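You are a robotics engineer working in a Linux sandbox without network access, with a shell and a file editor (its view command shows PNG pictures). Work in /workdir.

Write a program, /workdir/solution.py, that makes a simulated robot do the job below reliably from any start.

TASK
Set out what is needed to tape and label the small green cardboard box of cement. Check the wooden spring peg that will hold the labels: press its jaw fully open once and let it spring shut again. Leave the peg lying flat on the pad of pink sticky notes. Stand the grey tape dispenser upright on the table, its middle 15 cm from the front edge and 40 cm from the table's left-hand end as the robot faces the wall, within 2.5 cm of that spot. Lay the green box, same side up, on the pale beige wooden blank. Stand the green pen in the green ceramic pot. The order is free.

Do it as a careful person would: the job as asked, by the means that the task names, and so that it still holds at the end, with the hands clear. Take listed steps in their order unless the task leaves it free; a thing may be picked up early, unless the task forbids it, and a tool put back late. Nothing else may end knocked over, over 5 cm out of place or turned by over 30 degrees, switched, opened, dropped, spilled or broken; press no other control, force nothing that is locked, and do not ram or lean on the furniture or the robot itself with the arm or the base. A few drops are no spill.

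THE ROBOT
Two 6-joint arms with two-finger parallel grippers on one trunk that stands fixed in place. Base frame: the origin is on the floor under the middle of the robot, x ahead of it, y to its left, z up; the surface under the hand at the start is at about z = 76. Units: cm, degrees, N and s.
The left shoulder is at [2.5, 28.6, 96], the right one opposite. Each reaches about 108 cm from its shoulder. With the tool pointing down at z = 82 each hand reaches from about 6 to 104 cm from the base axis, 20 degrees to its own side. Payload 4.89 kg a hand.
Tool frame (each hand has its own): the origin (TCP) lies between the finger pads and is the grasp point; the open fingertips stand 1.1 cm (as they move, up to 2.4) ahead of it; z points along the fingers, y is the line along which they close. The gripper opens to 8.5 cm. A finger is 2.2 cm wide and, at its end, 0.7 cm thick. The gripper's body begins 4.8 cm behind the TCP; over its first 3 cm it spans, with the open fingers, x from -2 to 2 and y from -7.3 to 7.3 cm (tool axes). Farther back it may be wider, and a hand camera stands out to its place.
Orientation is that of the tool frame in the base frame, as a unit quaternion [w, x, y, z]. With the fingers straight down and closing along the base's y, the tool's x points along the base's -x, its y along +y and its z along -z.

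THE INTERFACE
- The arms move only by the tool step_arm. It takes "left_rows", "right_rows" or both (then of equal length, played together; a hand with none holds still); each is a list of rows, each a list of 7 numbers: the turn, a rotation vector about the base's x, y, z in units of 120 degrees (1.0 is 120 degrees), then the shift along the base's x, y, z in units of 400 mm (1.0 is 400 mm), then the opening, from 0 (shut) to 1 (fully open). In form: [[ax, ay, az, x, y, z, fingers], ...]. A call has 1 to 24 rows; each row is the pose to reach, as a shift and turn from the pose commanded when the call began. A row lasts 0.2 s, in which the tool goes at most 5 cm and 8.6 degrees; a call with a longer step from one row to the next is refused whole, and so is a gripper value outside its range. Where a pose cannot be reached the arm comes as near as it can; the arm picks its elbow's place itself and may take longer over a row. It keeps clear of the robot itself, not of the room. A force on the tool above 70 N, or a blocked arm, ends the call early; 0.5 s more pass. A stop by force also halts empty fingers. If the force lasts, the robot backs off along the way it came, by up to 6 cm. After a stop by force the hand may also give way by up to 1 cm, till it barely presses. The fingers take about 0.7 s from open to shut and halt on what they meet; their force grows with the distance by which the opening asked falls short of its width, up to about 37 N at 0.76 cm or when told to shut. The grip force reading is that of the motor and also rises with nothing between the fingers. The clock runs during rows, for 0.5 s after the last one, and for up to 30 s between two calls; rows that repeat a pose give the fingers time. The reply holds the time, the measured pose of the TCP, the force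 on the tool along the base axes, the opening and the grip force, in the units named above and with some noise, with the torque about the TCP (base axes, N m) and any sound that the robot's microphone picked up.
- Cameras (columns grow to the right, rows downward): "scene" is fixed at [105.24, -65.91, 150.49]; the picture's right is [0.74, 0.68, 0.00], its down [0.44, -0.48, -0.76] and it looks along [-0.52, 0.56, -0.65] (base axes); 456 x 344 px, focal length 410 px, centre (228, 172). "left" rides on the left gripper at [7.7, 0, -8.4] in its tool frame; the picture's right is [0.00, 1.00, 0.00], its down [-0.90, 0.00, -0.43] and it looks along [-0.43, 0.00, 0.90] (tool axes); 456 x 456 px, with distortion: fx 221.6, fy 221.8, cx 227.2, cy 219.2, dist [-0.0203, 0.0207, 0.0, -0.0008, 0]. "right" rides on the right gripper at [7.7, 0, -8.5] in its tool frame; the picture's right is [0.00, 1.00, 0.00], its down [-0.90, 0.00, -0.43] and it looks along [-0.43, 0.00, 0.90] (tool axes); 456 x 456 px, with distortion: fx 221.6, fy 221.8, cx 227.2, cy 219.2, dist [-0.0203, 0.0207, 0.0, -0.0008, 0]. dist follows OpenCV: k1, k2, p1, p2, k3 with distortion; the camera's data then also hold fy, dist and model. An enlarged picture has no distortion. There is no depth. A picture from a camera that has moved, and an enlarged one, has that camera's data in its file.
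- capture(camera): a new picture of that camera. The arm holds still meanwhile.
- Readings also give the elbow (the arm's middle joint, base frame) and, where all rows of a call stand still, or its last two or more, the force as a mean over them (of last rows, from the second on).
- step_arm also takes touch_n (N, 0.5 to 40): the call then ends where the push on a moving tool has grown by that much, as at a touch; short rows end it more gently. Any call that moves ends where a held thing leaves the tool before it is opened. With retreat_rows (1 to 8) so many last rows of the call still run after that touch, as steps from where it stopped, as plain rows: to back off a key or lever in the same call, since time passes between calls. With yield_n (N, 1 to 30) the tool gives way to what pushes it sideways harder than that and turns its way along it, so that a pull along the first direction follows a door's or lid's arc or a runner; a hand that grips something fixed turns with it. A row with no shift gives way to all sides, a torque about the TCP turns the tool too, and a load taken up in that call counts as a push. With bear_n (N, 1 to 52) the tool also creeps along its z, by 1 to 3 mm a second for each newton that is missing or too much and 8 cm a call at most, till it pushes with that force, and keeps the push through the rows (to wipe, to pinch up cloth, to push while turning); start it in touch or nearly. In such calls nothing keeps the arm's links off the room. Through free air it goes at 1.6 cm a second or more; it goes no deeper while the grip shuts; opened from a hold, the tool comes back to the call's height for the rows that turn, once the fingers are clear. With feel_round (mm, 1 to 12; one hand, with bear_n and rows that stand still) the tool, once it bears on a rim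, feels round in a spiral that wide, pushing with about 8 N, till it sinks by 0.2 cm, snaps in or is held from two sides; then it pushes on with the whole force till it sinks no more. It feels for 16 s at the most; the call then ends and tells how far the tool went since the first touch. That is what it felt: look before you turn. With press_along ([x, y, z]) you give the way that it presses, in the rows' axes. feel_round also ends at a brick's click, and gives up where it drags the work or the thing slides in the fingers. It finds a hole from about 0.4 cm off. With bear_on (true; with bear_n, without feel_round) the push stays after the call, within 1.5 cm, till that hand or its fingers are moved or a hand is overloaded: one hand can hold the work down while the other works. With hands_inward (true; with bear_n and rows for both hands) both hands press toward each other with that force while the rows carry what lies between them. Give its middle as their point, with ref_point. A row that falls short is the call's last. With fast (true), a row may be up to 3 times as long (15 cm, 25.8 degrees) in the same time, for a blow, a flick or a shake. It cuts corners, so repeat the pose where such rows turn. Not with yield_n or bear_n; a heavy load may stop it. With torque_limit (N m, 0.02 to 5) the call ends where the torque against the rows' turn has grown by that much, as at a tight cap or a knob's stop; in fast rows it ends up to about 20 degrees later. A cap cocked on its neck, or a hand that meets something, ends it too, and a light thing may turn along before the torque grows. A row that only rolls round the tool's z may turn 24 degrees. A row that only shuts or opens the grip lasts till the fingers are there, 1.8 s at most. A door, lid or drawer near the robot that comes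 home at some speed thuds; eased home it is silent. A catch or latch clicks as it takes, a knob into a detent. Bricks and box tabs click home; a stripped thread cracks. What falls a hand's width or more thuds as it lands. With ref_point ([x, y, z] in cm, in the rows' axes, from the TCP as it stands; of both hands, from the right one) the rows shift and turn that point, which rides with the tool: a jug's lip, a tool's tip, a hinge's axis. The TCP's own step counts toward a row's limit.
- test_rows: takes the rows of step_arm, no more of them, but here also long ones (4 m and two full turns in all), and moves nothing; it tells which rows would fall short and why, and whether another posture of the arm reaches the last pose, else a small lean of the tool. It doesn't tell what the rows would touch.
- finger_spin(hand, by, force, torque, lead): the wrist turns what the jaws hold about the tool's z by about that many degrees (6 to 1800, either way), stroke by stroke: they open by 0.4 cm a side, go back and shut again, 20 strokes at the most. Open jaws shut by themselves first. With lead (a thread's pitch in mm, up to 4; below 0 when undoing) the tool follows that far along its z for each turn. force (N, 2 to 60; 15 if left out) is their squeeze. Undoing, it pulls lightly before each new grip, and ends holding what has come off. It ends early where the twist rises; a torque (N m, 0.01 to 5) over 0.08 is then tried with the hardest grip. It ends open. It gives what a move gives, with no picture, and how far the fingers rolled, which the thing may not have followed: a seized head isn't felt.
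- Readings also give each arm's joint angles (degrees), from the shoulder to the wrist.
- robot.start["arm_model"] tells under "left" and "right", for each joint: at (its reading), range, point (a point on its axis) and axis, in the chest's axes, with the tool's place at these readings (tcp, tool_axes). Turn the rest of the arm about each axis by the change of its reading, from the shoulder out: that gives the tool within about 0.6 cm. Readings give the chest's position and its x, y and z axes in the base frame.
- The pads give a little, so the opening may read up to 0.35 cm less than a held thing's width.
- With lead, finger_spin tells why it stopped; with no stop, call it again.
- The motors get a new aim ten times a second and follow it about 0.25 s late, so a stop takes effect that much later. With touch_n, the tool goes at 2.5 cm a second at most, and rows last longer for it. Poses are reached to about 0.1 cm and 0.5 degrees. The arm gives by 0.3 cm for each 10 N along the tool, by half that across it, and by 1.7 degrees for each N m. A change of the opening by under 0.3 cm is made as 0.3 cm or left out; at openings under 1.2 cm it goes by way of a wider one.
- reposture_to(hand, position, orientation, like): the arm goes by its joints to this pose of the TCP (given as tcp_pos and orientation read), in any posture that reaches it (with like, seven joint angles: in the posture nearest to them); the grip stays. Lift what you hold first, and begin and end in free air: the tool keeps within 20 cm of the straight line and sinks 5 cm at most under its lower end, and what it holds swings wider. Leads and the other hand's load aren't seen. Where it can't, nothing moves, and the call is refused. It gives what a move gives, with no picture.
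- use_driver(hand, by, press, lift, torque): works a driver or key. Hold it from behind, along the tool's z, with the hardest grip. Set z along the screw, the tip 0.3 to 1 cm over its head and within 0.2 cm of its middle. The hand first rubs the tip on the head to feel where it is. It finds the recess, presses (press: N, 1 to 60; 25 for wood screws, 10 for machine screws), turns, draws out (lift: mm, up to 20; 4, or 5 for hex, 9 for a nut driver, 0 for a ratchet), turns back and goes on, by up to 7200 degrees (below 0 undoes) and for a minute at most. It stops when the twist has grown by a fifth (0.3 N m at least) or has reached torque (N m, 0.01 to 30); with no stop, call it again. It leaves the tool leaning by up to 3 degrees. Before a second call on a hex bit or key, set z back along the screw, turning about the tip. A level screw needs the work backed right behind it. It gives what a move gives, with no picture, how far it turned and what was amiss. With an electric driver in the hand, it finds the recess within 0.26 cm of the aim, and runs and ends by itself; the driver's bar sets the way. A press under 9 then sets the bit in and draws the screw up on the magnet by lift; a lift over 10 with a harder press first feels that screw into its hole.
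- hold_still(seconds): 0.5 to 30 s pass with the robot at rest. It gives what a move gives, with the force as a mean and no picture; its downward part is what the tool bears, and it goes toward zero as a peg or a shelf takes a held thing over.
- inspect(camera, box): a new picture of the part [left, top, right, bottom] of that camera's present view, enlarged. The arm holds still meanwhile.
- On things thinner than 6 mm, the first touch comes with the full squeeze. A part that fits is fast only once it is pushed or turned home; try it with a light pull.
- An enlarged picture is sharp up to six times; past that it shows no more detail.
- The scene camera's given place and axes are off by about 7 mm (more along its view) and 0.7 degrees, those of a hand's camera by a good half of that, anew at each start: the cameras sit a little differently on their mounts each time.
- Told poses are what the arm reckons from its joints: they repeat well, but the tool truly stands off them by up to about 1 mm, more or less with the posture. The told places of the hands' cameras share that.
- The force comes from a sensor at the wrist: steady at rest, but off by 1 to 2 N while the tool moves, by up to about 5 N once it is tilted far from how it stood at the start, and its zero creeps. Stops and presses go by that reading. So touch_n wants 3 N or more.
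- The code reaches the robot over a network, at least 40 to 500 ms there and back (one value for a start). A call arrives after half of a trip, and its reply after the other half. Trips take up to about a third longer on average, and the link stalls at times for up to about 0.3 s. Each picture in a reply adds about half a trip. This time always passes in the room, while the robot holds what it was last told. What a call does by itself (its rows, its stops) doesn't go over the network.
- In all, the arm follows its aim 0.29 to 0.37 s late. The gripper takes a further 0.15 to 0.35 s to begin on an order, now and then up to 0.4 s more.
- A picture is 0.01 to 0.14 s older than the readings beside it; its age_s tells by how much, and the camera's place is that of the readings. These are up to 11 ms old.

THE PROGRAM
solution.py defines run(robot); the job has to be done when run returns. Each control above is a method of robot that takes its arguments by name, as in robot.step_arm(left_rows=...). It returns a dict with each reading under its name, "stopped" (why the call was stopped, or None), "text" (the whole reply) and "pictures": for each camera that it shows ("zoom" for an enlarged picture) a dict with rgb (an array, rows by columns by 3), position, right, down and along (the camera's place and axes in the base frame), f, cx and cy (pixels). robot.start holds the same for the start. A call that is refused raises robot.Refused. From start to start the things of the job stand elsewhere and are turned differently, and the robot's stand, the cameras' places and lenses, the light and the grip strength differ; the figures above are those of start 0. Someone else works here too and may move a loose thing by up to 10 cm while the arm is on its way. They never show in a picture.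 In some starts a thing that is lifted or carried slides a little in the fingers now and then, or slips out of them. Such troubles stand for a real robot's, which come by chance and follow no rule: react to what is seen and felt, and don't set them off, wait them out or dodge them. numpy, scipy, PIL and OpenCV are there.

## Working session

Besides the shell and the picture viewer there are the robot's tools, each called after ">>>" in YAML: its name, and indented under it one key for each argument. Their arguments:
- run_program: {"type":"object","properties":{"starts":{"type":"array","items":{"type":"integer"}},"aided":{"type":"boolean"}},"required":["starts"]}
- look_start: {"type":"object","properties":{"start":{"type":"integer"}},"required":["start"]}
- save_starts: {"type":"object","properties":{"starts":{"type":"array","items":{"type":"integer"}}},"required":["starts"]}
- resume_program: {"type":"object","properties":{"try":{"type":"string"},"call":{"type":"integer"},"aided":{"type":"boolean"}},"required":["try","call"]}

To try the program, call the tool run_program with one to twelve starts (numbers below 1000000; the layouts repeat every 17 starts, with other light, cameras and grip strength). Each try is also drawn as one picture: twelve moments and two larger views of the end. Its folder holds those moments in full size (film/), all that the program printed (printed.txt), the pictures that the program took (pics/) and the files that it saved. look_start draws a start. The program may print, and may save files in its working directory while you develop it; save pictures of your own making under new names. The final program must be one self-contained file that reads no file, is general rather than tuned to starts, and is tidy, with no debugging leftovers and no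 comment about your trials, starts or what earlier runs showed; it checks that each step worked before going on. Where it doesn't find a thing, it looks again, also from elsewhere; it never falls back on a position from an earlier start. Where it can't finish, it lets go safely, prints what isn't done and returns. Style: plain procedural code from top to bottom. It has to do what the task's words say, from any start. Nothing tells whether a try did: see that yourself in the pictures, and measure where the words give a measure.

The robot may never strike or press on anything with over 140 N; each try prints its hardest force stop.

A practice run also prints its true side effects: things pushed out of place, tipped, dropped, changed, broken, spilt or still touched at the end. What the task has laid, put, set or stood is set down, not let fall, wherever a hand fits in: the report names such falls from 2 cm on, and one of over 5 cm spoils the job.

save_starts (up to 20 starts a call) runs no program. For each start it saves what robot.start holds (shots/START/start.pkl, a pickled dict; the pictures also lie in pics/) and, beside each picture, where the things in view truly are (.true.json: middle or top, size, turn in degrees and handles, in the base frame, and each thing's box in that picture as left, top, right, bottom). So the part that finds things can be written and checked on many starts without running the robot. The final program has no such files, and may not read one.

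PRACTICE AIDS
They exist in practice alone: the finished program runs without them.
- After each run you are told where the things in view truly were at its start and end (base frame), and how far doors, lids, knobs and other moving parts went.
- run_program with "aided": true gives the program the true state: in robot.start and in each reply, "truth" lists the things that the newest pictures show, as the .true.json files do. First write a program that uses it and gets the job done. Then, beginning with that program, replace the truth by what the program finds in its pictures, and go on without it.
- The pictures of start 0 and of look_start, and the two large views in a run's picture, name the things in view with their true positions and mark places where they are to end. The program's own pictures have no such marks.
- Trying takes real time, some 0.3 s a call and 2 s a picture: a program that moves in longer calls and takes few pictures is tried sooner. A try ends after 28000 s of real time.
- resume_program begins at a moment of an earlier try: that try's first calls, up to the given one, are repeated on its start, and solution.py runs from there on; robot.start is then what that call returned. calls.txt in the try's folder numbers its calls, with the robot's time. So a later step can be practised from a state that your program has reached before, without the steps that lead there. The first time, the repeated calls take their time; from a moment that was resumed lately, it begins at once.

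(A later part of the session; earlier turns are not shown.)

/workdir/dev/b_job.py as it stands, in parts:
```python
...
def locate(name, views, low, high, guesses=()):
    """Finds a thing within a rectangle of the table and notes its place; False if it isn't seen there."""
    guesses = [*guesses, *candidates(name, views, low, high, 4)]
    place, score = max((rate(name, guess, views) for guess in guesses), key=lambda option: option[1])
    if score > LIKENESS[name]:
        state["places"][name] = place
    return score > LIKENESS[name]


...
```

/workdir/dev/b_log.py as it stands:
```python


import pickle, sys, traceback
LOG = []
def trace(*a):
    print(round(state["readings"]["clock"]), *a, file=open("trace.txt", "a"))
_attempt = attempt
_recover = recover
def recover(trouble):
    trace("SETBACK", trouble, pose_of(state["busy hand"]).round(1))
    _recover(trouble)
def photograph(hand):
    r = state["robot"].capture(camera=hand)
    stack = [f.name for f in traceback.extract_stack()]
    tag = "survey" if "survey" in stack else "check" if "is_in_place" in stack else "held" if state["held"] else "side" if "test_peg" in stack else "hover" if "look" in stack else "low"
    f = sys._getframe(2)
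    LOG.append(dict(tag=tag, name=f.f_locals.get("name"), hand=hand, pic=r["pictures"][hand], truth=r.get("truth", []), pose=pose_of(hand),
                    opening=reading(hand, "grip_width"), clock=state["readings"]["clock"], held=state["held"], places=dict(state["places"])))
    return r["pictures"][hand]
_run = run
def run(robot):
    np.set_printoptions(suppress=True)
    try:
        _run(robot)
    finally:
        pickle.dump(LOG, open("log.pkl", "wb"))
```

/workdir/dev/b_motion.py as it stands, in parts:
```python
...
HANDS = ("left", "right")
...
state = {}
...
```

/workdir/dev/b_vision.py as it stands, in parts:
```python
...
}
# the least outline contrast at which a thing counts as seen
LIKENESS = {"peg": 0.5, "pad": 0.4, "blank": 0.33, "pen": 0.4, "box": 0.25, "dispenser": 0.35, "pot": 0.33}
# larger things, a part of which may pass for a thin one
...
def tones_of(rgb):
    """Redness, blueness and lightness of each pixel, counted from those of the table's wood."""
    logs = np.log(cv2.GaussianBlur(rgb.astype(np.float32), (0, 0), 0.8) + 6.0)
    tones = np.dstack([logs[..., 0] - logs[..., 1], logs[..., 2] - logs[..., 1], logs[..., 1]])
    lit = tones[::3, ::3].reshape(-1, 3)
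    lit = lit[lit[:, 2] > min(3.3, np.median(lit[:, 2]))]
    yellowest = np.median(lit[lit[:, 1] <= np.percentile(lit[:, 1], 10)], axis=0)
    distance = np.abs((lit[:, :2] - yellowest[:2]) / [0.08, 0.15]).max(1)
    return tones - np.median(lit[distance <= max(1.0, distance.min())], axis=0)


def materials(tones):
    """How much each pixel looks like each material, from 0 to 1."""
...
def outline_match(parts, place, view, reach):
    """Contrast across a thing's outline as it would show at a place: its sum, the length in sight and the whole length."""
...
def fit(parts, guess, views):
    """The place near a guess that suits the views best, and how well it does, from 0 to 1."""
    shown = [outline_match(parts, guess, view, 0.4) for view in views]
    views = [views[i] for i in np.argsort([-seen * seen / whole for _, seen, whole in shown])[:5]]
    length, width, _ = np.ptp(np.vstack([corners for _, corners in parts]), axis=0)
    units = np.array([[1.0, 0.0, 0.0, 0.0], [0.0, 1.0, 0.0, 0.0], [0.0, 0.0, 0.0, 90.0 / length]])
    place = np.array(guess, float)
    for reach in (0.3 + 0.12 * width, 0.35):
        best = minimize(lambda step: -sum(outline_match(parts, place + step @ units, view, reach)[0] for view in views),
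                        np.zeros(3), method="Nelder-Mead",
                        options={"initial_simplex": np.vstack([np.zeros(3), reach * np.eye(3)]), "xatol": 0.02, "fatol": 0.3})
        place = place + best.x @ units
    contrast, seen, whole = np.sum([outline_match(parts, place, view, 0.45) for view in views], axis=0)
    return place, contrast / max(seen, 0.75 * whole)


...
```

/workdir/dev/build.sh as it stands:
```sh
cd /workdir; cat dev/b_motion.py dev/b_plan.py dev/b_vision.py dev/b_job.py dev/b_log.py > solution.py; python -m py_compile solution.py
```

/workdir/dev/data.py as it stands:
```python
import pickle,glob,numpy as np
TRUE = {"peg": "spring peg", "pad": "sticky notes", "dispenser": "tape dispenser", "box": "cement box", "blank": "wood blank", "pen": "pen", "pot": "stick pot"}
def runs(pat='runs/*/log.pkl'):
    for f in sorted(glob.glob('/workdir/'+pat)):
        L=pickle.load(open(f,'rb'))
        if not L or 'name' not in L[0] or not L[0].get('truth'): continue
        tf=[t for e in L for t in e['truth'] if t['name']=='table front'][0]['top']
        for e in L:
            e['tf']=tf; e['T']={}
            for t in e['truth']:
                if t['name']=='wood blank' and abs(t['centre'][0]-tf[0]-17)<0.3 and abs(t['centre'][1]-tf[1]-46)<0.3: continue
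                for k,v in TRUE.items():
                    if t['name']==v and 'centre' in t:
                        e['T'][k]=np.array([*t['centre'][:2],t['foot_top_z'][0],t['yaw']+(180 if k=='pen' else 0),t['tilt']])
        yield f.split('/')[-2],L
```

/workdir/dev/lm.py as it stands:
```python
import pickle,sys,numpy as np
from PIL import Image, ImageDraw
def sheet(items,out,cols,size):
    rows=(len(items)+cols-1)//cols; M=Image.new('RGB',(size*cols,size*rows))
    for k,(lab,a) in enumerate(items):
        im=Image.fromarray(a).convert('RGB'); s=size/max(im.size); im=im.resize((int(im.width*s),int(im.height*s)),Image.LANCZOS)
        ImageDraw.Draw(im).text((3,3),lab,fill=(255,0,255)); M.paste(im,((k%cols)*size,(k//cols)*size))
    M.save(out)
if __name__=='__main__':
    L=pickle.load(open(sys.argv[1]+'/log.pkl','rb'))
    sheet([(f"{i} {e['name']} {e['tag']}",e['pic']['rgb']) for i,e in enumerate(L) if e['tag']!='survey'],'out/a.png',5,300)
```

View /workdir/out/a.png

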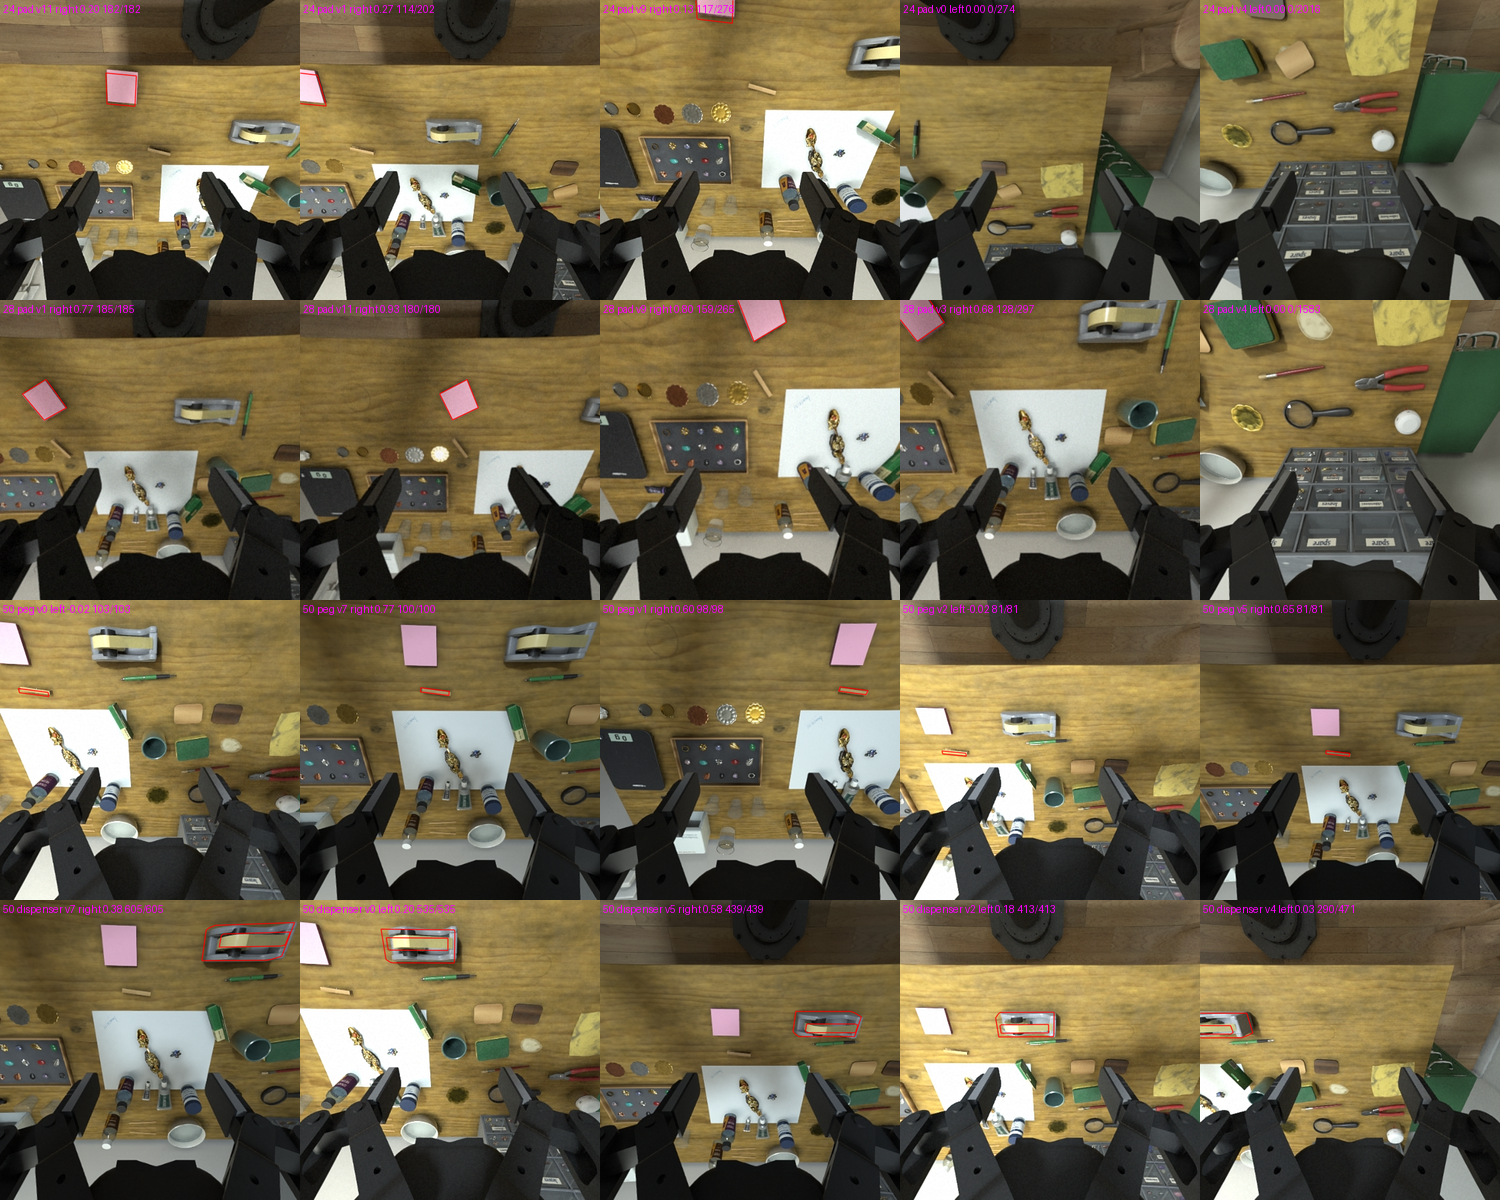

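```bash
cd /workdir; ls shots | tr '\n' ' '; cat > dev/t13.py <<'E'
exec(open('/workdir/dev/vt.py').read())
for name,L in runs('runs/00[6789]*/log.pkl'):
    for h in HANDS:
        o=[];m=[]
        for e in L[:60]:
            if e['hand']!=h: continue
            rgb=e['pic']['rgb']; t=tones_of(rgb); w=materials(t)['wood']>0.3
            o.append((e['tag'][0],int(np.percentile(rgb[...,0][w],90)))); m.append(rgb.mean())
        print(name[9:],h[0],'mean %3d-%3d'%(min(m),max(m)),'survey max',max(x for t,x in o[:6]),'later max',max([x for t,x in o[9:]]+[0]),'min',min(x for t,x in o))
E
python dev/t13.py
```

```text
0 1 10 11 12 13 14 15 16 2 3 4 5 6 7 8 9 1 l mean  74-117 survey max 182 later max 182 min 121
1 r mean  45- 81 survey max 137 later max 125 min 96
19 l mean  60- 98 survey max 152 later max 152 min 111
19 r mean  56- 90 survey max 152 later max 139 min 113
20 l mean  81-100 survey max 198 later max 0 min 179
20 r mean  70-111 survey max 185 later max 174 min 145
21 l mean  65- 95 survey max 160 later max 0 min 135
21 r mean  67-100 survey max 160 later max 161 min 134
24 l mean  73- 98 survey max 189 later max 182 min 132
24 r mean  77-114 survey max 183 later max 213 min 143
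26 l mean  67- 89 survey max 161 later max 0 min 150
26 r mean  76-111 survey max 180 later max 165 min 120
28 l mean  79-105 survey max 188 later max 0 min 143
28 r mean  56- 98 survey max 156 later max 137 min 115
30 l mean  74-117 survey max 178 later max 188 min 135
30 r mean  74-112 survey max 174 later max 173 min 137
32 l mean  86-113 survey max 209 later max 199 min 132
32 r mean  78-113 survey max 189 later max 120 min 120
38 l mean  52- 68 survey max 121 later max 0 min 106
38 r mean  41- 77 survey max 107 later max 110 min 79
34 l mean  75-100 survey max 185 later max 0 min 163
34 r mean  66-110 survey max 165 later max 171 min 123
39 l mean  62- 92 survey max 162 later max 168 min 132
39 r mean  64-105 survey max 165 later max 169 min 105
40 l mean  57-107 survey max 169 later max 161 min 121
40 r mean  69-110 survey max 159 later max 161 min 126
42 l mean  77-117 survey max 186 later max 191 min 122
42 r mean  77-115 survey max 174 later max 177 min 147
44 l mean  63- 93 survey max 147 later max 148 min 94
44 r mean  53- 85 survey max 144 later max 124 min 100
46 l mean  55-100 survey max 171 later max 167 min 106
46 r mean  68-111 survey max 169 later max 165 min 127
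48 l mean  57- 91 survey max 142 later max 0 min 121
48 r mean  65-111 survey max 168 later max 164 min 116
50 l mean  80-122 survey max 232 later max 228 min 168
50 r mean  56-105 survey max 139 later max 142 min 103
```

```bash
cd /workdir; python - <<'E'
v=open('dev/b_vision.py').read()
v=v.replace('''    return tones - np.median(lit[distance <= max(1.0, distance.min())], axis=0)
''','''    tones -= np.median(lit[distance <= max(1.0, distance.min())], axis=0)
    red_clipped = (rgb[..., 0] > 246) & ((rgb[..., 1] < 240) | (tones[..., 1] < 0.35))
    tones[red_clipped, 0] = np.maximum(tones[red_clipped, 0], 0.0)
    return tones
''')
v=v.replace('''    shown = [outline_match(parts, guess, view, 0.4) for view in views]
    views = [views[i] for i in np.argsort([-seen * seen / whole for _, seen, whole in shown])[:5]]
''','''    _, seen, whole = np.transpose([outline_match(parts, guess, view, 0.4) for view in views])
    order = np.argsort(-seen * seen / whole)
    views = [views[i] for i in order[:5] if i == order[0] or seen[i] > 0.5 * whole[i]]
''')
open('dev/b_vision.py','w').write(v)
E
python dev/t1.py 'runs/00[6789]*/log.pkl'
```

```text
006_start1  pad 0.79/0.12 blank 0.71/0.27 pot 0.49/0.23 dispenser 0.63/0.25 box 0.55/0.44 peg 0.86/0.13 pen 0.72/0.23
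007_start19  pad 0.87/0.09 blank 0.75/0.23 pot 0.58/0.18 dispenser 0.58/0.19 box 0.45/0.13 peg 0.87/0.02 pen 0.75/0.25
007_start20  pad 0.93/0.08 blank 0.69/0.21 pot 0.51/0.26 dispenser 0.55/0.13 box 0.47/0.21 peg 0.81/0.14 pen 0.67/0.25
007_start21  pad 0.98/0.12 blank 0.75/0.31 pot 0.65/0.23 dispenser 0.63/0.22 box 0.56/0.22 peg 0.93/0.17 pen 0.63/0.26
007_start24  pad 0.77/0.10 blank 0.66/0.23 pot 0.54/0.20 dispenser 0.36/0.22 box 0.28/0.20 peg 0.73/0.23 pen 0.42/0.24
007_start26  pad 0.90/0.14 blank 0.74/0.25 pot 0.51/0.22 dispenser 0.60/0.23 box 0.56/0.42 peg 0.83/0.21 pen 0.68/0.27
007_start28  pad 0.95/0.09 blank 0.73/0.25 pot 0.59/0.20 dispenser 0.64/0.28 box 0.60/0.21 peg 0.89/0.19 pen 0.78/0.24
007_start30  pad 0.95/0.14 blank 0.78/0.23 pot 0.57/0.23 dispenser 0.62/0.23 box 0.54/0.20 peg 0.87/0.25 pen 0.74/0.22
007_start32  pad 0.85/0.13 blank 0.74/0.23 pot 0.60/0.18 dispenser 0.59/0.22 box 0.44/0.29 peg 0.75/0.31 pen 0.60/0.24
008_start38  pad 0.95/0.09 blank 0.75/0.25 pot 0.68/0.19 dispenser 0.59/0.18 box 0.62/0.24 peg 0.89/0.18 pen 0.66/0.23
009_start34  pad 0.83/0.12 blank 0.69/0.24 pot 0.59/0.15 dispenser 0.56/0.22 box 0.52/0.35 peg 0.85/0.00 pen 0.65/0.23
009_start39  pad 0.70/0.08 blank 0.75/0.18 pot 0.67/0.19 dispenser 0.52/0.16 box 0.47/0.28 peg 0.76/0.00 pen 0.63/0.23
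009_start40  pad 0.93/0.11 blank 0.60/0.21 pot 0.47/0.18 dispenser 0.47/0.21 box 0.63/0.48 peg 0.85/0.19 pen 0.66/0.24
009_start42  pad 0.83/0.11 blank 0.74/0.21 pot 0.57/0.14 dispenser 0.58/0.22 box 0.48/0.21 peg 0.82/0.16 pen 0.55/0.26
009_start44  pad 0.91/0.06 blank 0.62/0.22 pot 0.63/0.12 dispenser 0.65/0.16 box 0.49/0.33 peg 0.90/0.36 pen 0.77/0.20
009_start46  pad 0.92/0.12 blank 0.72/0.30 pot 0.64/0.19 dispenser 0.61/0.15 box 0.46/0.33 peg 0.76/0.28 pen 0.70/0.21
009_start48  pad 0.84/0.07 blank 0.67/0.23 pot 0.57/0.15 dispenser 0.56/0.23 box 0.51/0.39 peg 0.78/0.08 pen 0.58/0.19
009_start50  pad 0.79/0.06 blank 0.66/0.23 pot 0.62/0.16 dispenser 0.44/0.16 box 0.44/0.37 peg 0.47/0.20 pen 0.52/0.22
```

```bash
cd /workdir; python - <<'E'
v=open('dev/b_vision.py').read()
v=v.replace('''# the least outline contrast at which a thing counts as seen
LIKENESS = {"peg": 0.5, "pad": 0.4, "blank": 0.33, "pen": 0.4, "box": 0.25, "dispenser": 0.35, "pot": 0.33}''','''# the least outline contrast at which a thing counts as seen from close by; from afar less will do
LIKENESS = {"peg": 0.5, "pad": 0.4, "blank": 0.35, "pen": 0.5, "box": 0.38, "dispenser": 0.35, "pot": 0.35}''')
open('dev/b_vision.py','w').write(v)
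j=open('dev/b_job.py').read()
j=j.replace('''    if score > LIKENESS[name]:
        state["places"][name] = place
    return score > LIKENESS[name]
''','''    found = score > LIKENESS[name] * (1.0 if len(views) == 1 else 0.65)
    trace("  locate", name, len(views), round(score, 2), place.round(1))
    if found:
        state["places"][name] = place
    return found
''')
open('dev/b_job.py','w').write(j)
E
sh dev/build.sh
```

```text
(no output)
```

>>> run_program:
  starts: [52,54,56,58,60,62,63,66]
  aided: true

```text
start 52: the program ran to its end; ended at 196 s after 134 calls; force stops 0; side effects: none; picture: runs/011_start52/film.png
truly, at the start (base frame, cm): peg jaw middle [48.8, -17.4, 76.9], turned to -0.0 degrees (shut 0.0, open 14.0); sticky notes middle [36.2, -4.8, 76.5], turned 57.0 degrees; tape dispenser middle [47.2, -1.2, 79.6], turned -90.0 degrees; table front top [43.0, -20.0, 76.0], turned -90.0 degrees; pen middle [54.3, 3.5, 76.5], turned -100.0 degrees; stick pot middle [61.8, 6.5, 79.7], turned -174.0 degrees; cement box middle [77.0, -7.2, 78.3], turned 7.0 degrees; wood blank middle [61.3, 36.3, 76.3], turned -14.0 degrees; wood blank middle [60.0, 26.0, 76.3], turned -94.0 degrees; epoxy resin bottle cap middle [83.1, -29.8, 87.1], turned -88.0 degrees; spoon brooch middle [72.7, -21.8, 77.0], turned -90.0 degrees; crystal cluster middle [72.4, -14.0, 76.5], turned -90.0 degrees; paper sheet middle [73.0, -20.2, 76.0], its own corners [[59.1, -2.5, 76.0], [59.1, -38.0, 76.0], [87.0, -38.0, 76.0], [87.0, -2.5, 76.0]], 100% lying open; sponge middle [70.0, 17.0, 77.6]; cement box flap middle [71.8, -7.9, 77.2], turned to -0.0 degrees (shut 0.0, open 150.0); epoxy resin bottle middle [83.1, -29.8, 81.8], turned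 -88.0 degrees
truly, at the end (base frame, cm): peg jaw middle [37.0, -4.5, 77.9], turned to -0.0 degrees (shut 0.0, open 14.0); spring peg middle [36.5, -4.9, 77.3], turned 41.0 degrees; sticky notes middle [36.2, -4.8, 76.5], turned 57.0 degrees; tape dispenser middle [45.0, 20.1, 79.6], turned -90.0 degrees; table front top [43.0, -20.0, 76.0], turned -90.0 degrees; pen middle [62.3, 7.6, 82.3], turned -121.0 degrees; stick pot middle [61.8, 6.4, 79.7], turned -174.0 degrees; cement box middle [61.1, 36.0, 78.9], turned -13.0 degrees; wood blank middle [61.3, 36.3, 76.3], turned -14.0 degrees; cement box flap middle [56.0, 37.2, 77.7], turned to -0.0 degrees (shut 0.0, open 150.0); brooch base middle [60.0, -50.5, 76.1], turned -90.0 degrees; brooch base middle [60.3, -58.5, 76.1], turned -77.0 degrees; polishing cloth middle [66.0, 49.0, 76.1], its own corners [[58.2, 55.3, 76.1], [59.6, 41.5, 76.1], [73.4, 43.1, 76.1], [71.8, 56.8, 76.1]], 96% lying open; brooch base middle [60.6, -66.5, 76.1], turned -64.0 degrees; cabochon middle [70.1, -51.2, 76.8], turned -162.0 degrees; metal leaf middle [69.8, -56.5, 76.7], turned 66.0 degrees
truly, parts that move: peg jaw turns from 0 (shut) to 14 (open) degrees: -0 at the start, -0 to 14 on the way, -0 at the end; cement box flap turns from 0 (shut) to 150 (open) degrees: -0 at the start, -0 to -0 on the way, -0 at the end; dial turns from 0 (shut) to 355 (open) degrees: 0 at the start, 0 to 0 on the way, 0 at the end
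pen: the fingers closed to 0.0 cm

start 54: the program ran to its end; ended at 182 s after 123 calls; force stops 0; side effects: none; picture: runs/011_start54/film.png
truly, at the start (base frame, cm): peg jaw middle [68.8, -5.6, 76.9], turned to -0.0 degrees (shut 0.0, open 14.0); spring peg middle [68.4, -6.1, 76.3], turned 49.0 degrees; sticky notes middle [50.8, -38.2, 76.5], turned 167.0 degrees; tape dispenser middle [56.8, 7.3, 79.6], turned -90.0 degrees; table front top [58.0, -10.0, 76.0], turned -90.0 degrees; pen middle [62.4, 18.2, 76.5], turned 168.0 degrees; stick pot middle [76.2, 14.0, 79.7], turned -99.0 degrees; cement box middle [87.3, 5.3, 78.3], turned -107.0 degrees; wood blank middle [75.0, 25.0, 76.3], turned -87.0 degrees; wood blank middle [75.0, 36.0, 76.3], turned -94.0 degrees; sponge middle [85.0, 27.0, 77.6]; polishing cloth middle [81.0, 59.0, 76.1], its own corners [[73.2, 65.3, 76.1], [74.6, 51.5, 76.1], [88.4, 53.1, 76.1], [86.8, 66.8, 76.1]], 96% lying open
truly, at the end (base frame, cm): peg jaw middle [51.4, -37.6, 77.9], turned to -0.0 degrees (shut 0.0, open 14.0); spring peg middle [50.9, -38.0, 77.3], turned 46.0 degrees; sticky notes middle [50.8, -38.2, 76.5], turned 167.0 degrees; tape dispenser middle [60.1, 29.7, 79.6], turned -90.0 degrees; table front top [58.0, -10.0, 76.0], turned -90.0 degrees; pen middle [77.5, 13.8, 82.3], turned 161.0 degrees; stick pot middle [76.2, 14.0, 79.7], turned -99.0 degrees; cement box middle [74.8, 25.2, 78.9], turned -88.0 degrees; wood blank middle [75.0, 25.0, 76.3], turned -87.0 degrees
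truly, parts that move: peg jaw turns from 0 (shut) to 14 (open) degrees: -0 at the start, -0 to 14 on the way, -0 at the end; cement box flap turns from 0 (shut) to 150 (open) degrees: -0 at the start, -0 to -0 on the way, -0 at the end

start 56: the program ran to its end; ended at 212 s after 126 calls; force stops 0; side effects: none; picture: runs/011_start56/film.png
truly, at the start (base frame, cm): peg jaw middle [51.5, -45.1, 76.9], turned to -0.0 degrees (shut 0.0, open 14.0); spring peg middle [52.1, -44.9, 76.3], turned -165.0 degrees; sticky notes middle [38.9, -0.1, 76.5], turned 39.0 degrees; tape dispenser middle [53.1, -6.6, 79.6], turned -90.0 degrees; table front top [48.0, -15.0, 76.0], turned -90.0 degrees; pen middle [59.6, 8.7, 76.5], turned 179.0 degrees; stick pot middle [72.5, 7.9, 79.7], turned 165.0 degrees; cement box middle [84.6, 0.3, 78.3], turned 87.0 degrees; wood blank middle [65.0, 20.0, 76.3], turned -87.0 degrees; epoxy resin bottle cap middle [88.1, -24.8, 87.1], turned -88.0 degrees; wood blank middle [65.0, 31.0, 76.3], turned -94.0 degrees; brooch base middle [65.0, -45.5, 76.1], turned -90.0 degrees; sponge middle [75.0, 22.0, 77.6]; spoon brooch middle [77.7, -16.8, 77.0], turned -90.0 degrees; epoxy resin bottle middle [88.1, -24.8, 81.8], turned -88.0 degrees; cabochon middle [75.1, -46.2, 76.8], turned -162.0 degrees
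truly, at the end (base frame, cm): peg jaw middle [38.3, -0.3, 77.9], turned to -0.0 degrees (shut 0.0, open 14.0); spring peg middle [38.9, 0.0, 77.3], turned -155.0 degrees; sticky notes middle [38.9, -0.1, 76.5], turned 39.0 degrees; tape dispenser middle [50.2, 24.5, 79.6], turned -90.0 degrees; table front top [48.0, -15.0, 76.0], turned -90.0 degrees; pen middle [73.8, 7.7, 82.3], turned 165.0 degrees; stick pot middle [72.4, 7.9, 79.7], turned 165.0 degrees; cement box middle [65.0, 19.9, 78.9], turned 93.0 degrees; wood blank middle [65.0, 20.0, 76.3], turned -87.0 degrees; brooch base middle [65.0, -45.5, 76.1], turned -90.0 degrees; brooch base middle [65.3, -53.5, 76.1], turned -77.0 degrees; brooch base middle [65.6, -61.5, 76.1], turned -64.0 degrees; bezel cup middle [64.3, -69.4, 76.2], turned -70.0 degrees; wood blank middle [65.0, 31.0, 76.3], turned -94.0 degrees; polishing cloth middle [71.0, 54.0, 76.1], its own corners [[63.2, 60.3, 76.1], [64.6, 46.5, 76.1], [78.4, 48.1, 76.1], [76.8, 61.8, 76.1]], 96% lying open
truly, parts that move: peg jaw turns from 0 (shut) to 14 (open) degrees: -0 at the start, -0 to 14 on the way, -0 at the end; cement box flap turns from 0 (shut) to 150 (open) degrees: -0 at the start, -0 to -0 on the way, -0 at the end

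start 58: the program ran to its end; ended at 209 s after 137 calls; force stops 0; side effects: none; picture: runs/011_start58/film.png
truly, at the start (base frame, cm): peg jaw middle [53.7, -38.6, 76.9], turned to -0.0 degrees (shut 0.0, open 14.0); spring peg middle [53.6, -39.2, 76.3], turned 76.0 degrees; sticky notes middle [35.1, -49.2, 76.5], turned 85.0 degrees; tape dispenser middle [46.3, -11.3, 79.6], turned -90.0 degrees; table front top [43.0, -20.0, 76.0], turned -90.0 degrees; pen middle [49.7, 4.5, 76.5], turned 156.0 degrees; stick pot middle [66.4, 3.6, 79.7], turned 92.0 degrees; cement box middle [65.1, -6.3, 78.3], turned -118.0 degrees; wood blank middle [70.2, 29.9, 76.3], turned 115.0 degrees; wood blank middle [60.0, 26.0, 76.3], turned -94.0 degrees; sponge middle [70.0, 17.0, 77.6]; epoxy resin bottle cap middle [83.1, -29.8, 87.1], turned -88.0 degrees; spoon brooch middle [72.7, -21.8, 77.0], turned -90.0 degrees; glue brush middle [78.5, 23.0, 76.5], turned -82.0 degrees; paper sheet middle [73.0, -20.2, 76.0], its own corners [[59.1, -2.5, 76.0], [59.1, -38.0, 76.0], [87.0, -38.0, 76.0], [87.0, -2.5, 76.0]], 100% lying open; crystal cluster middle [72.4, -14.0, 76.5], turned -90.0 degrees
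truly, at the end (base frame, cm): peg jaw middle [34.5, -48.6, 77.9], turned to -0.0 degrees (shut 0.0, open 14.0); spring peg middle [34.8, -49.2, 77.3], turned 115.0 degrees; sticky notes middle [35.1, -49.2, 76.5], turned 85.0 degrees; tape dispenser middle [44.9, 19.4, 79.6], turned -90.0 degrees; table front top [43.0, -20.0, 76.0], turned -90.0 degrees; pen middle [67.8, 3.5, 82.3], turned 169.0 degrees; stick pot middle [66.4, 3.6, 79.7], turned 91.0 degrees; cement box middle [70.1, 29.8, 78.9], turned -65.0 degrees; wood blank middle [70.2, 29.9, 76.3], turned 115.0 degrees; brooch base middle [60.0, -50.5, 76.1], turned -90.0 degrees; brooch base middle [60.3, -58.5, 76.1], turned -77.0 degrees; polishing cloth middle [66.0, 49.0, 76.1], its own corners [[58.2, 55.3, 76.1], [59.6, 41.5, 76.1], [73.4, 43.1, 76.1], [71.8, 56.8, 76.1]], 96% lying open; brooch base middle [60.6, -66.5, 76.1], turned -64.0 degrees; cabochon middle [70.1, -51.2, 76.8], turned -162.0 degrees; metal leaf middle [69.8, -56.5, 76.7], turned 66.0 degrees; cement box flap middle [67.9, 34.6, 77.7], turned to -0.0 degrees (shut 0.0, open 150.0)
truly, parts that move: peg jaw turns from 0 (shut) to 14 (open) degrees: -0 at the start, -0 to 14 on the way, -0 at the end; cement box flap turns from 0 (shut) to 150 (open) degrees: -0 at the start, -0 to -0 on the way, -0 at the end; dial turns from 0 (shut) to 355 (open) degrees: 0 at the start, 0 to 0 on the way, 0 at the end
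peg: the left arm fell short of its aim
peg: the left arm fell short of its aim

start 60: the program ran to its end; ended at 187 s after 118 calls; force stops 0; side effects: none; picture: runs/011_start60/film.png
truly, at the start (base frame, cm): peg jaw middle [67.1, -32.0, 76.9], turned to -0.0 degrees (shut 0.0, open 14.0); spring peg middle [67.0, -32.6, 76.3], turned 82.0 degrees; sticky notes middle [57.7, -25.4, 76.5], turned -160.0 degrees; tape dispenser middle [53.3, -5.3, 79.6], turned -90.0 degrees; table front top [53.0, -20.0, 76.0], turned -90.0 degrees; pen middle [62.0, 7.0, 76.5], turned -90.0 degrees; stick pot middle [79.0, 3.3, 79.7], turned -2.0 degrees; cement box middle [76.8, -5.7, 78.3], turned -17.0 degrees; wood blank middle [69.2, 11.0, 76.3], turned 161.0 degrees; wood blank middle [70.0, 26.0, 76.3], turned -94.0 degrees; cement box flap middle [71.8, -4.1, 77.1], turned to -0.0 degrees (shut 0.0, open 150.0); sponge middle [80.0, 17.0, 77.6]; spoon brooch middle [82.7, -21.8, 77.0], turned -90.0 degrees; crystal cluster middle [82.4, -14.0, 76.5], turned -90.0 degrees; paper sheet middle [83.0, -20.2, 76.0], its own corners [[69.1, -2.4, 76.0], [69.1, -38.0, 76.0], [97.0, -38.0, 76.0], [97.0, -2.4, 76.0]], 100% lying open
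truly, at the end (base frame, cm): peg jaw middle [58.0, -24.8, 77.9], turned to -0.0 degrees (shut 0.0, open 14.0); spring peg middle [57.8, -25.4, 77.3], turned 79.0 degrees; sticky notes middle [57.7, -25.4, 76.5], turned -160.0 degrees; tape dispenser middle [55.3, 20.0, 79.6], turned -90.0 degrees; table front top [53.0, -20.0, 76.0], turned -90.0 degrees; pen middle [79.7, 2.2, 82.4], turned -61.0 degrees; stick pot middle [78.9, 3.4, 79.7], turned -3.0 degrees; cement box middle [69.3, 10.9, 78.9], turned 133.0 degrees; wood blank middle [69.2, 11.0, 76.3], turned 161.0 degrees; brooch base middle [70.0, -50.5, 76.1], turned -90.0 degrees; brooch base middle [70.3, -58.5, 76.1], turned -77.0 degrees
truly, parts that move: peg jaw turns from 0 (shut) to 14 (open) degrees: -0 at the start, -0 to 14 on the way, -0 at the end; cement box flap turns from 0 (shut) to 150 (open) degrees: -0 at the start, -0 to -0 on the way, -0 at the end

start 62: the program ran to its end; ended at 197 s after 131 calls; force stops 0; side effects: none; picture: runs/011_start62/film.png
truly, at the start (base frame, cm): peg jaw middle [53.2, -38.8, 76.9], turned to -0.0 degrees (shut 0.0, open 14.0); spring peg middle [52.7, -39.2, 76.3], turned 36.0 degrees; sticky notes middle [38.8, -39.8, 76.5], turned 116.0 degrees; tape dispenser middle [41.1, 1.5, 79.6], turned -90.0 degrees; table front top [38.0, -15.0, 76.0], turned -90.0 degrees; pen middle [43.5, 14.4, 76.5], turned 5.0 degrees; stick pot middle [59.0, 9.0, 79.7], turned -90.0 degrees; cement box middle [76.7, 2.2, 78.3], turned -27.0 degrees; wood blank middle [66.9, 7.9, 76.3], turned -89.0 degrees; epoxy resin bottle cap middle [78.1, -24.8, 87.1], turned -88.0 degrees; sponge middle [65.0, 22.0, 77.6]; epoxy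 resin bottle middle [78.1, -24.8, 81.8], turned -88.0 degrees; spoon brooch middle [67.7, -16.8, 77.0], turned -90.0 degrees; glue brush middle [73.5, 28.0, 76.5], turned -82.0 degrees; wood blank middle [55.0, 31.0, 76.3], turned -94.0 degrees; paper sheet middle [68.0, -15.2, 76.0], its own corners [[54.1, 2.5, 76.0], [54.1, -33.0, 76.0], [82.0, -33.0, 76.0], [82.0, 2.5, 76.0]], 100% lying open
truly, at the end (base frame, cm): peg jaw middle [39.3, -39.6, 77.9], turned to -0.0 degrees (shut 0.0, open 14.0); spring peg middle [38.7, -39.9, 77.3], turned 26.0 degrees; sticky notes middle [38.8, -39.8, 76.5], turned 116.0 degrees; table front top [38.0, -15.0, 76.0], turned -90.0 degrees; pen middle [60.4, 8.5, 82.4], turned -4.0 degrees; stick pot middle [59.0, 9.0, 79.7], turned -90.0 degrees; cement box middle [67.0, 7.8, 78.9], turned 104.0 degrees; wood blank middle [66.9, 7.9, 76.3], turned -89.0 degrees; brooch base middle [55.0, -45.5, 76.1], turned -90.0 degrees; brooch base middle [55.3, -53.5, 76.1], turned -77.0 degrees; brooch base middle [55.6, -61.5, 76.1], turned -64.0 degrees; polishing cloth middle [61.0, 54.0, 76.1], its own corners [[53.2, 60.3, 76.1], [54.6, 46.5, 76.1], [68.4, 48.1, 76.1], [66.8, 61.8, 76.1]], 96% lying open; bezel cup middle [54.3, -69.4, 76.2], turned -70.0 degrees; metal leaf middle [64.8, -51.5, 76.7], turned 66.0 degrees; wood blank middle [55.0, 31.0, 76.3], turned -94.0 degrees; cabochon middle [65.1, -46.2, 76.8], turned -162.0 degrees
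truly, parts that move: peg jaw turns from 0 (shut) to 14 (open) degrees: -0 at the start, -0 to 14 on the way, -0 at the end; top right findings cabinet drawer slides from 0 (shut) to 125 (open) mm: 0 at the start, 0 to 0 on the way, 0 at the end; second right findings cabinet drawer slides from 0 (shut) to 125 (open) mm: 0 at the start, 0 to 0 on the way, 0 at the end; top third findings cabinet drawer slides from 0 (shut) to 125 (open) mm: 0 at the start, 0 to 0 on the way, 0 at the end; cement box flap turns from 0 (shut) to 150 (open) degrees: -0 at the start, -0 to -0 on the way, -0 at the end
dispenser: it slipped out of the fingers

start 63: the program ran to its end; ended at 192 s after 134 calls; force stops 0; side effects: none; picture: runs/011_start63/film.png
truly, at the start (base frame, cm): peg jaw middle [54.2, -17.7, 76.9], turned to -0.0 degrees (shut 0.0, open 14.0); spring peg middle [54.8, -17.9, 76.3], turned 159.0 degrees; sticky notes middle [40.9, -25.0, 76.5], turned -157.0 degrees; tape dispenser middle [45.2, -3.7, 79.6], turned -90.0 degrees; table front top [43.0, -20.0, 76.0], turned -90.0 degrees; pen middle [52.0, 7.0, 76.5], turned -90.0 degrees; stick pot middle [71.0, 3.7, 79.7], turned -135.0 degrees; cement box middle [76.2, -8.3, 78.3], turned -159.0 degrees; wood blank middle [58.1, 14.7, 76.3], turned -173.0 degrees; epoxy resin bottle cap middle [83.1, -29.8, 87.1], turned -88.0 degrees; spoon brooch middle [72.7, -21.8, 77.0], turned -90.0 degrees; paper sheet middle [73.0, -20.2, 76.0], its own corners [[59.1, -2.5, 76.0], [59.1, -38.0, 76.0], [87.0, -38.0, 76.0], [87.0, -2.5, 76.0]], 100% lying open; crystal cluster middle [72.4, -14.0, 76.5], turned -90.0 degrees; epoxy resin bottle middle [83.1, -29.8, 81.8], turned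 -88.0 degrees; wood blank middle [60.0, 26.0, 76.3], turned -94.0 degrees; sponge middle [70.0, 17.0, 77.6]
truly, at the end (base frame, cm): peg jaw middle [40.5, -25.0, 77.9], turned to -0.0 degrees (shut 0.0, open 14.0); spring peg middle [41.0, -25.2, 77.3], turned 159.0 degrees; sticky notes middle [40.9, -25.0, 76.5], turned -157.0 degrees; tape dispenser middle [44.9, 20.8, 79.6], turned -90.0 degrees; table front top [43.0, -20.0, 76.0], turned -90.0 degrees; pen middle [71.6, 4.9, 82.3], turned -97.0 degrees; stick pot middle [71.1, 3.7, 79.7], turned -133.0 degrees; cement box middle [58.3, 14.4, 78.9], turned -176.0 degrees; wood blank middle [58.1, 14.7, 76.3], turned -173.0 degrees; brooch base middle [60.0, -50.5, 76.1], turned -90.0 degrees; brooch base middle [60.3, -58.5, 76.1], turned -77.0 degrees; polishing cloth middle [66.0, 49.0, 76.1], its own corners [[58.2, 55.3, 76.1], [59.6, 41.5, 76.1], [73.4, 43.1, 76.1], [71.8, 56.8, 76.1]], 96% lying open; brooch base middle [60.6, -66.5, 76.1], turned -64.0 degrees; cabochon middle [70.1, -51.2, 76.8], turned -162.0 degrees; metal leaf middle [69.8, -56.5, 76.7], turned 66.0 degrees; wood blank middle [60.0, 26.0, 76.3], turned -94.0 degrees
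truly, parts that move: peg jaw turns from 0 (shut) to 14 (open) degrees: -0 at the start, -0 to 14 on the way, -0 at the end; cement box flap turns from 0 (shut) to 150 (open) degrees: -0 at the start, -0 to -0 on the way, -0 at the end
pen: it slipped out of the fingers

start 66: the program ran to its end; ended at 187 s after 128 calls; force stops 0; side effects: none; picture: runs/011_start66/film.png
truly, at the start (base frame, cm): peg jaw middle [52.9, -24.3, 76.9], turned to -0.0 degrees (shut 0.0, open 14.0); spring peg middle [53.4, -24.7, 76.3], turned 144.0 degrees; sticky notes middle [35.3, -27.6, 76.5], turned -160.0 degrees; tape dispenser middle [39.4, -11.3, 79.6], turned -90.0 degrees; table front top [43.0, -20.0, 76.0], turned -90.0 degrees; pen middle [46.8, 1.2, 76.5], turned 169.0 degrees; stick pot middle [67.8, 2.5, 79.7], turned 2.0 degrees; cement box middle [69.6, -5.9, 78.3], turned -159.0 degrees; wood blank middle [58.2, 13.2, 76.3], turned -98.0 degrees; epoxy resin bottle cap middle [83.1, -29.8, 87.1], turned -88.0 degrees; wood blank middle [60.0, 26.0, 76.3], turned -94.0 degrees; sponge middle [70.0, 17.0, 77.6]; brooch base middle [60.0, -50.5, 76.1], turned -90.0 degrees; cabochon middle [70.1, -51.2, 76.8], turned -162.0 degrees; epoxy resin bottle middle [83.1, -29.8, 81.8], turned -88.0 degrees; metal leaf middle [75.2, -52.0, 76.7], turned 143.0 degrees
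truly, at the end (base frame, cm): peg jaw middle [35.1, -27.1, 77.9], turned to -0.0 degrees (shut 0.0, open 14.0); spring peg middle [35.5, -27.5, 77.3], turned 139.0 degrees; sticky notes middle [35.3, -27.6, 76.5], turned -160.0 degrees; table front top [43.0, -20.0, 76.0], turned -90.0 degrees; stick pot middle [67.7, 2.5, 79.7], turned 2.0 degrees; brooch base middle [60.0, -50.5, 76.1], turned -90.0 degrees; brooch base middle [60.3, -58.5, 76.1], turned -77.0 degrees; brooch base middle [60.6, -66.5, 76.1], turned -64.0 degrees; cabochon middle [70.1, -51.2, 76.8], turned -162.0 degrees; metal leaf middle [69.8, -56.5, 76.7], turned 66.0 degrees; bezel cup middle [59.3, -74.4, 76.2], turned -70.0 degrees; rhinestone middle [70.0, -61.5, 76.9], turned 174.0 degrees
truly, parts that move: peg jaw turns from 0 (shut) to 14 (open) degrees: -0 at the start, -0 to 14 on the way, -0 at the end; dial turns from 0 (shut) to 355 (open) degrees: 0 at the start, 0 to 0 on the way, 0 at the end; cement box flap turns from 0 (shut) to 150 (open) degrees: -0 at the start, -0 to -0 on the way, -0 at the end
dispenser: the fingers met something on the way down
```

```bash
cd /workdir; ls runs/011_start66 runs/011_start66/film; for s in 52 58 66; do echo == $s; grep -v "locate" runs/011_start$s/trace.txt | cut -c1-150; done; cat runs/011_start*/trace.txt | awk '$2=="locate"{k=$3" "($4>1?"survey":"single"); if(!(k in m)||$5<m[k])m[k]=$5; n[k]++} END{for(k in m)print k,n[k],m[k]}' | sort; grep -h "pen in pot" runs/011*/trace.txt | tr '\n' ' '
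```

```text
runs/011_start66:
calls.txt
film
film.png
log.pkl
pics
printed.txt
solution.py
trace.txt

runs/011_start66/film:
00_0s.png
01_12s.png
02_40s.png
03_50s.png
04_63s.png
05_79s.png
06_90s.png
07_110s.png
08_124s.png
09_141s.png
10_171s.png
11_187s.png
== 52
47 press 0.29 5.1
49 press 0.91 7.4
51 press 1.07 12.8
52 press 1.09 19.7
55 plan peg right 0.3 [ 48.  -18.2  78.6  48.9   0. ]
66 grip 0.94 29.0
66 carry [[48, -18, 81, 48, 0], [39, -15, 81, 45, 0], [36, -5, 82, 41, 0]]
68 carry [[36, -5, 82, 42, 0], [36, -5, 82, 41, 0], [36, -5, 82, 41, 0]]
72 set down True [ 0.01  0.02 -0.02]
78 plan dispenser right 2.4 [47.2 -1.2 79.2 89.8  0. ]
91 grip 5.81 28.9
91 carry [[47, -1, 81, 90, 0], [46, 9, 81, 90, 0], [45, 20, 81, 90, 0]]
96 set down True [ 0.03  0.01 -0.03]
100 plan box left 2.3 [77.  -7.2 78.8  5.7  0. ]
115 grip 2.2 8.5
115 carry [[77, -7, 83, 8, 0], [83, 18, 83, -3, 0], [60, 30, 83, -14, 0]]
122 carry [[60, 30, 83, -14, 0], [61, 33, 83, -14, 0], [61, 36, 83, -14, 0]]
127 set down True [ 0.06 -0.04  0.03]
132 plan pen left 3.9 [ 53.7   0.1  78.8 259.   25. ]
143 grip 0.0 23.7
143 SETBACK the fingers closed to 0.0 cm [  53.8    0.1   78.8 -100.3   25.3]
146 plan pen left 3.9 [ 53.8   0.   78.8 259.7  25. ]
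149 plan pen left 1.1 [48.2  1.8 78.8 70.8 25. ]
162 grip 1.01 28.9
162 carry [[48, 2, 81, 70, 25], [55, 4, 96, 61, -47], [61, 6, 96, 61, -47]]
165 carry [[61, 6, 96, 61, -47], [62, 6, 96, 62, -47], [62, 6, 96, 63, -47]]
174 set down True [-0.04 -0.07  0.09]
179 pen in pot 0.82
== 58
47 press 0.33 6.4
49 press 0.83 9.9
50 press 0.86 17.4
53 plan peg right 2.2 [ 53.5 -39.8  78.7 254.5  10. ]
64 grip 0.97 35.8
64 carry [[53, -40, 81, -106, 10], [44, -45, 81, -86, 10], [35, -50, 82, -65, 10]]
67 carry [[35, -50, 82, -65, 10], [35, -50, 82, -65, 10], [35, -50, 82, -65, 10]]
71 set down True [ 0.03  0.03 -0.06]
76 plan dispenser right 0.6 [ 46.3 -11.   79.2  89.9   0. ]
90 grip 5.84 35.8
90 carry [[46, -11, 82, 89, 0], [46, 4, 82, 89, 0], [45, 19, 82, 89, 0]]
96 set down True [-0.    0.01  0.09]
100 plan box left 2.0 [ 65.1  -6.6  78.8 240.4   0. ]
117 grip 2.21 9.9
117 carry [[65, -6, 84, -117, 0], [75, -9, 84, -117, 0], [76, 32, 84, -64, 0]]
124 carry [[76, 32, 84, -65, 0], [73, 31, 84, -65, 0], [70, 30, 84, -65, 0]]
130 set down True [0.05 0.   0.  ]
135 plan pen left 0.5 [ 53.2   2.6  78.8 334.9  25. ]
146 grip 1.2 35.9
146 carry [[53, 3, 81, -25, 25], [59, 3, 96, -19, -47], [66, 3, 96, -19, -47]]
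150 carry [[66, 3, 96, -19, -47], [66, 3, 96, -16, -47], [66, 3, 96, -14, -47]]
159 set down True [ 0.01 -0.09  0.05]
165 pen in pot 1.49
179 SETBACK the left arm fell short of its aim [ 31.8 -47.3  89.  -14.1 -19.2]
183 SETBACK the left arm fell short of its aim [ 31.7 -48.3  88.2 -14.2 -19.5]
194 pen in pot 1.05
== 66
45 press 0.22 6.6
46 press 0.74 10.3
48 press 0.78 19.2
51 plan peg left 0.9 [ 53.5 -24.4  78.6 323.8   0. ]
64 grip 0.96 20.0
64 carry [[53, -24, 81, -37, 0], [44, -26, 81, -39, 0], [36, -27, 82, -40, 0]]
67 carry [[36, -27, 82, -40, 0], [35, -27, 82, -40, 0], [35, -27, 82, -41, 0]]
70 set down True [0.07 0.   0.28]
75 plan dispenser left 0.7 [ 39.8 -10.8  79.2 270.6   0. ]
84 SETBACK the fingers met something on the way down [ 39.6 -10.6  82.6 -90.6  -0.2]
87 plan dispenser left 0.7 [ 39.5 -10.5  79.2 269.1   0. ]
88 plan dispenser left 0.8 [ 34.2  -4.4  79.2 258.3   0. ]
100 grip 5.84 20.0
100 carry [[34, -4, 82, -102, 0], [40, 8, 82, -102, 0], [45, 20, 82, -102, 0]]
107 set down True [ 0.01  0.01 -0.01]
111 plan box left 7.4 [ 66.6  -6.7  79.  378.8 -30. ]
124 grip 2.2 6.0
124 carry [[67, -7, 81, 21, -30], [59, -13, 82, 82, -30], [52, 12, 82, 82, -30]]
129 carry [[52, 12, 82, 81, -30], [55, 11, 82, 82, -30], [58, 10, 82, 83, -30]]
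133 set down True [-0.   -0.07 -0.02]
139 plan pen left 0.2 [ 50.3   0.7  78.8 349.3  25. ]
151 grip 1.23 19.7
151 carry [[50, 1, 81, -11, 25], [59, 2, 96, -19, -47], [67, 3, 96, -19, -47]]
154 carry [[67, 3, 96, -19, -47], [67, 3, 96, -15, -47], [67, 3, 96, -12, -47]]
164 set down True [ 0.26 -0.05 -0.66]
169 pen in pot 0.97
blank single 8 0.61
blank survey 8 0.6
box single 26 0.55
box survey 8 0.44
dispenser single 29 0.46
dispenser survey 8 0.43
pad single 8 0.82
pad survey 8 0.64
peg single 32 0.85
peg survey 8 0.59
pen single 13 0.65
pen survey 8 0.41
pot single 18 0.59
pot survey 8 0.5
179 pen in pot 0.82 161 pen in pot 1.03 193 pen in pot 1.06 165 pen in pot 1.49 194 pen in pot 1.05 168 pen in pot 1.2 177 pen in pot 1.25 175 pen in pot 0.88 169 pen in pot 0.97 
```

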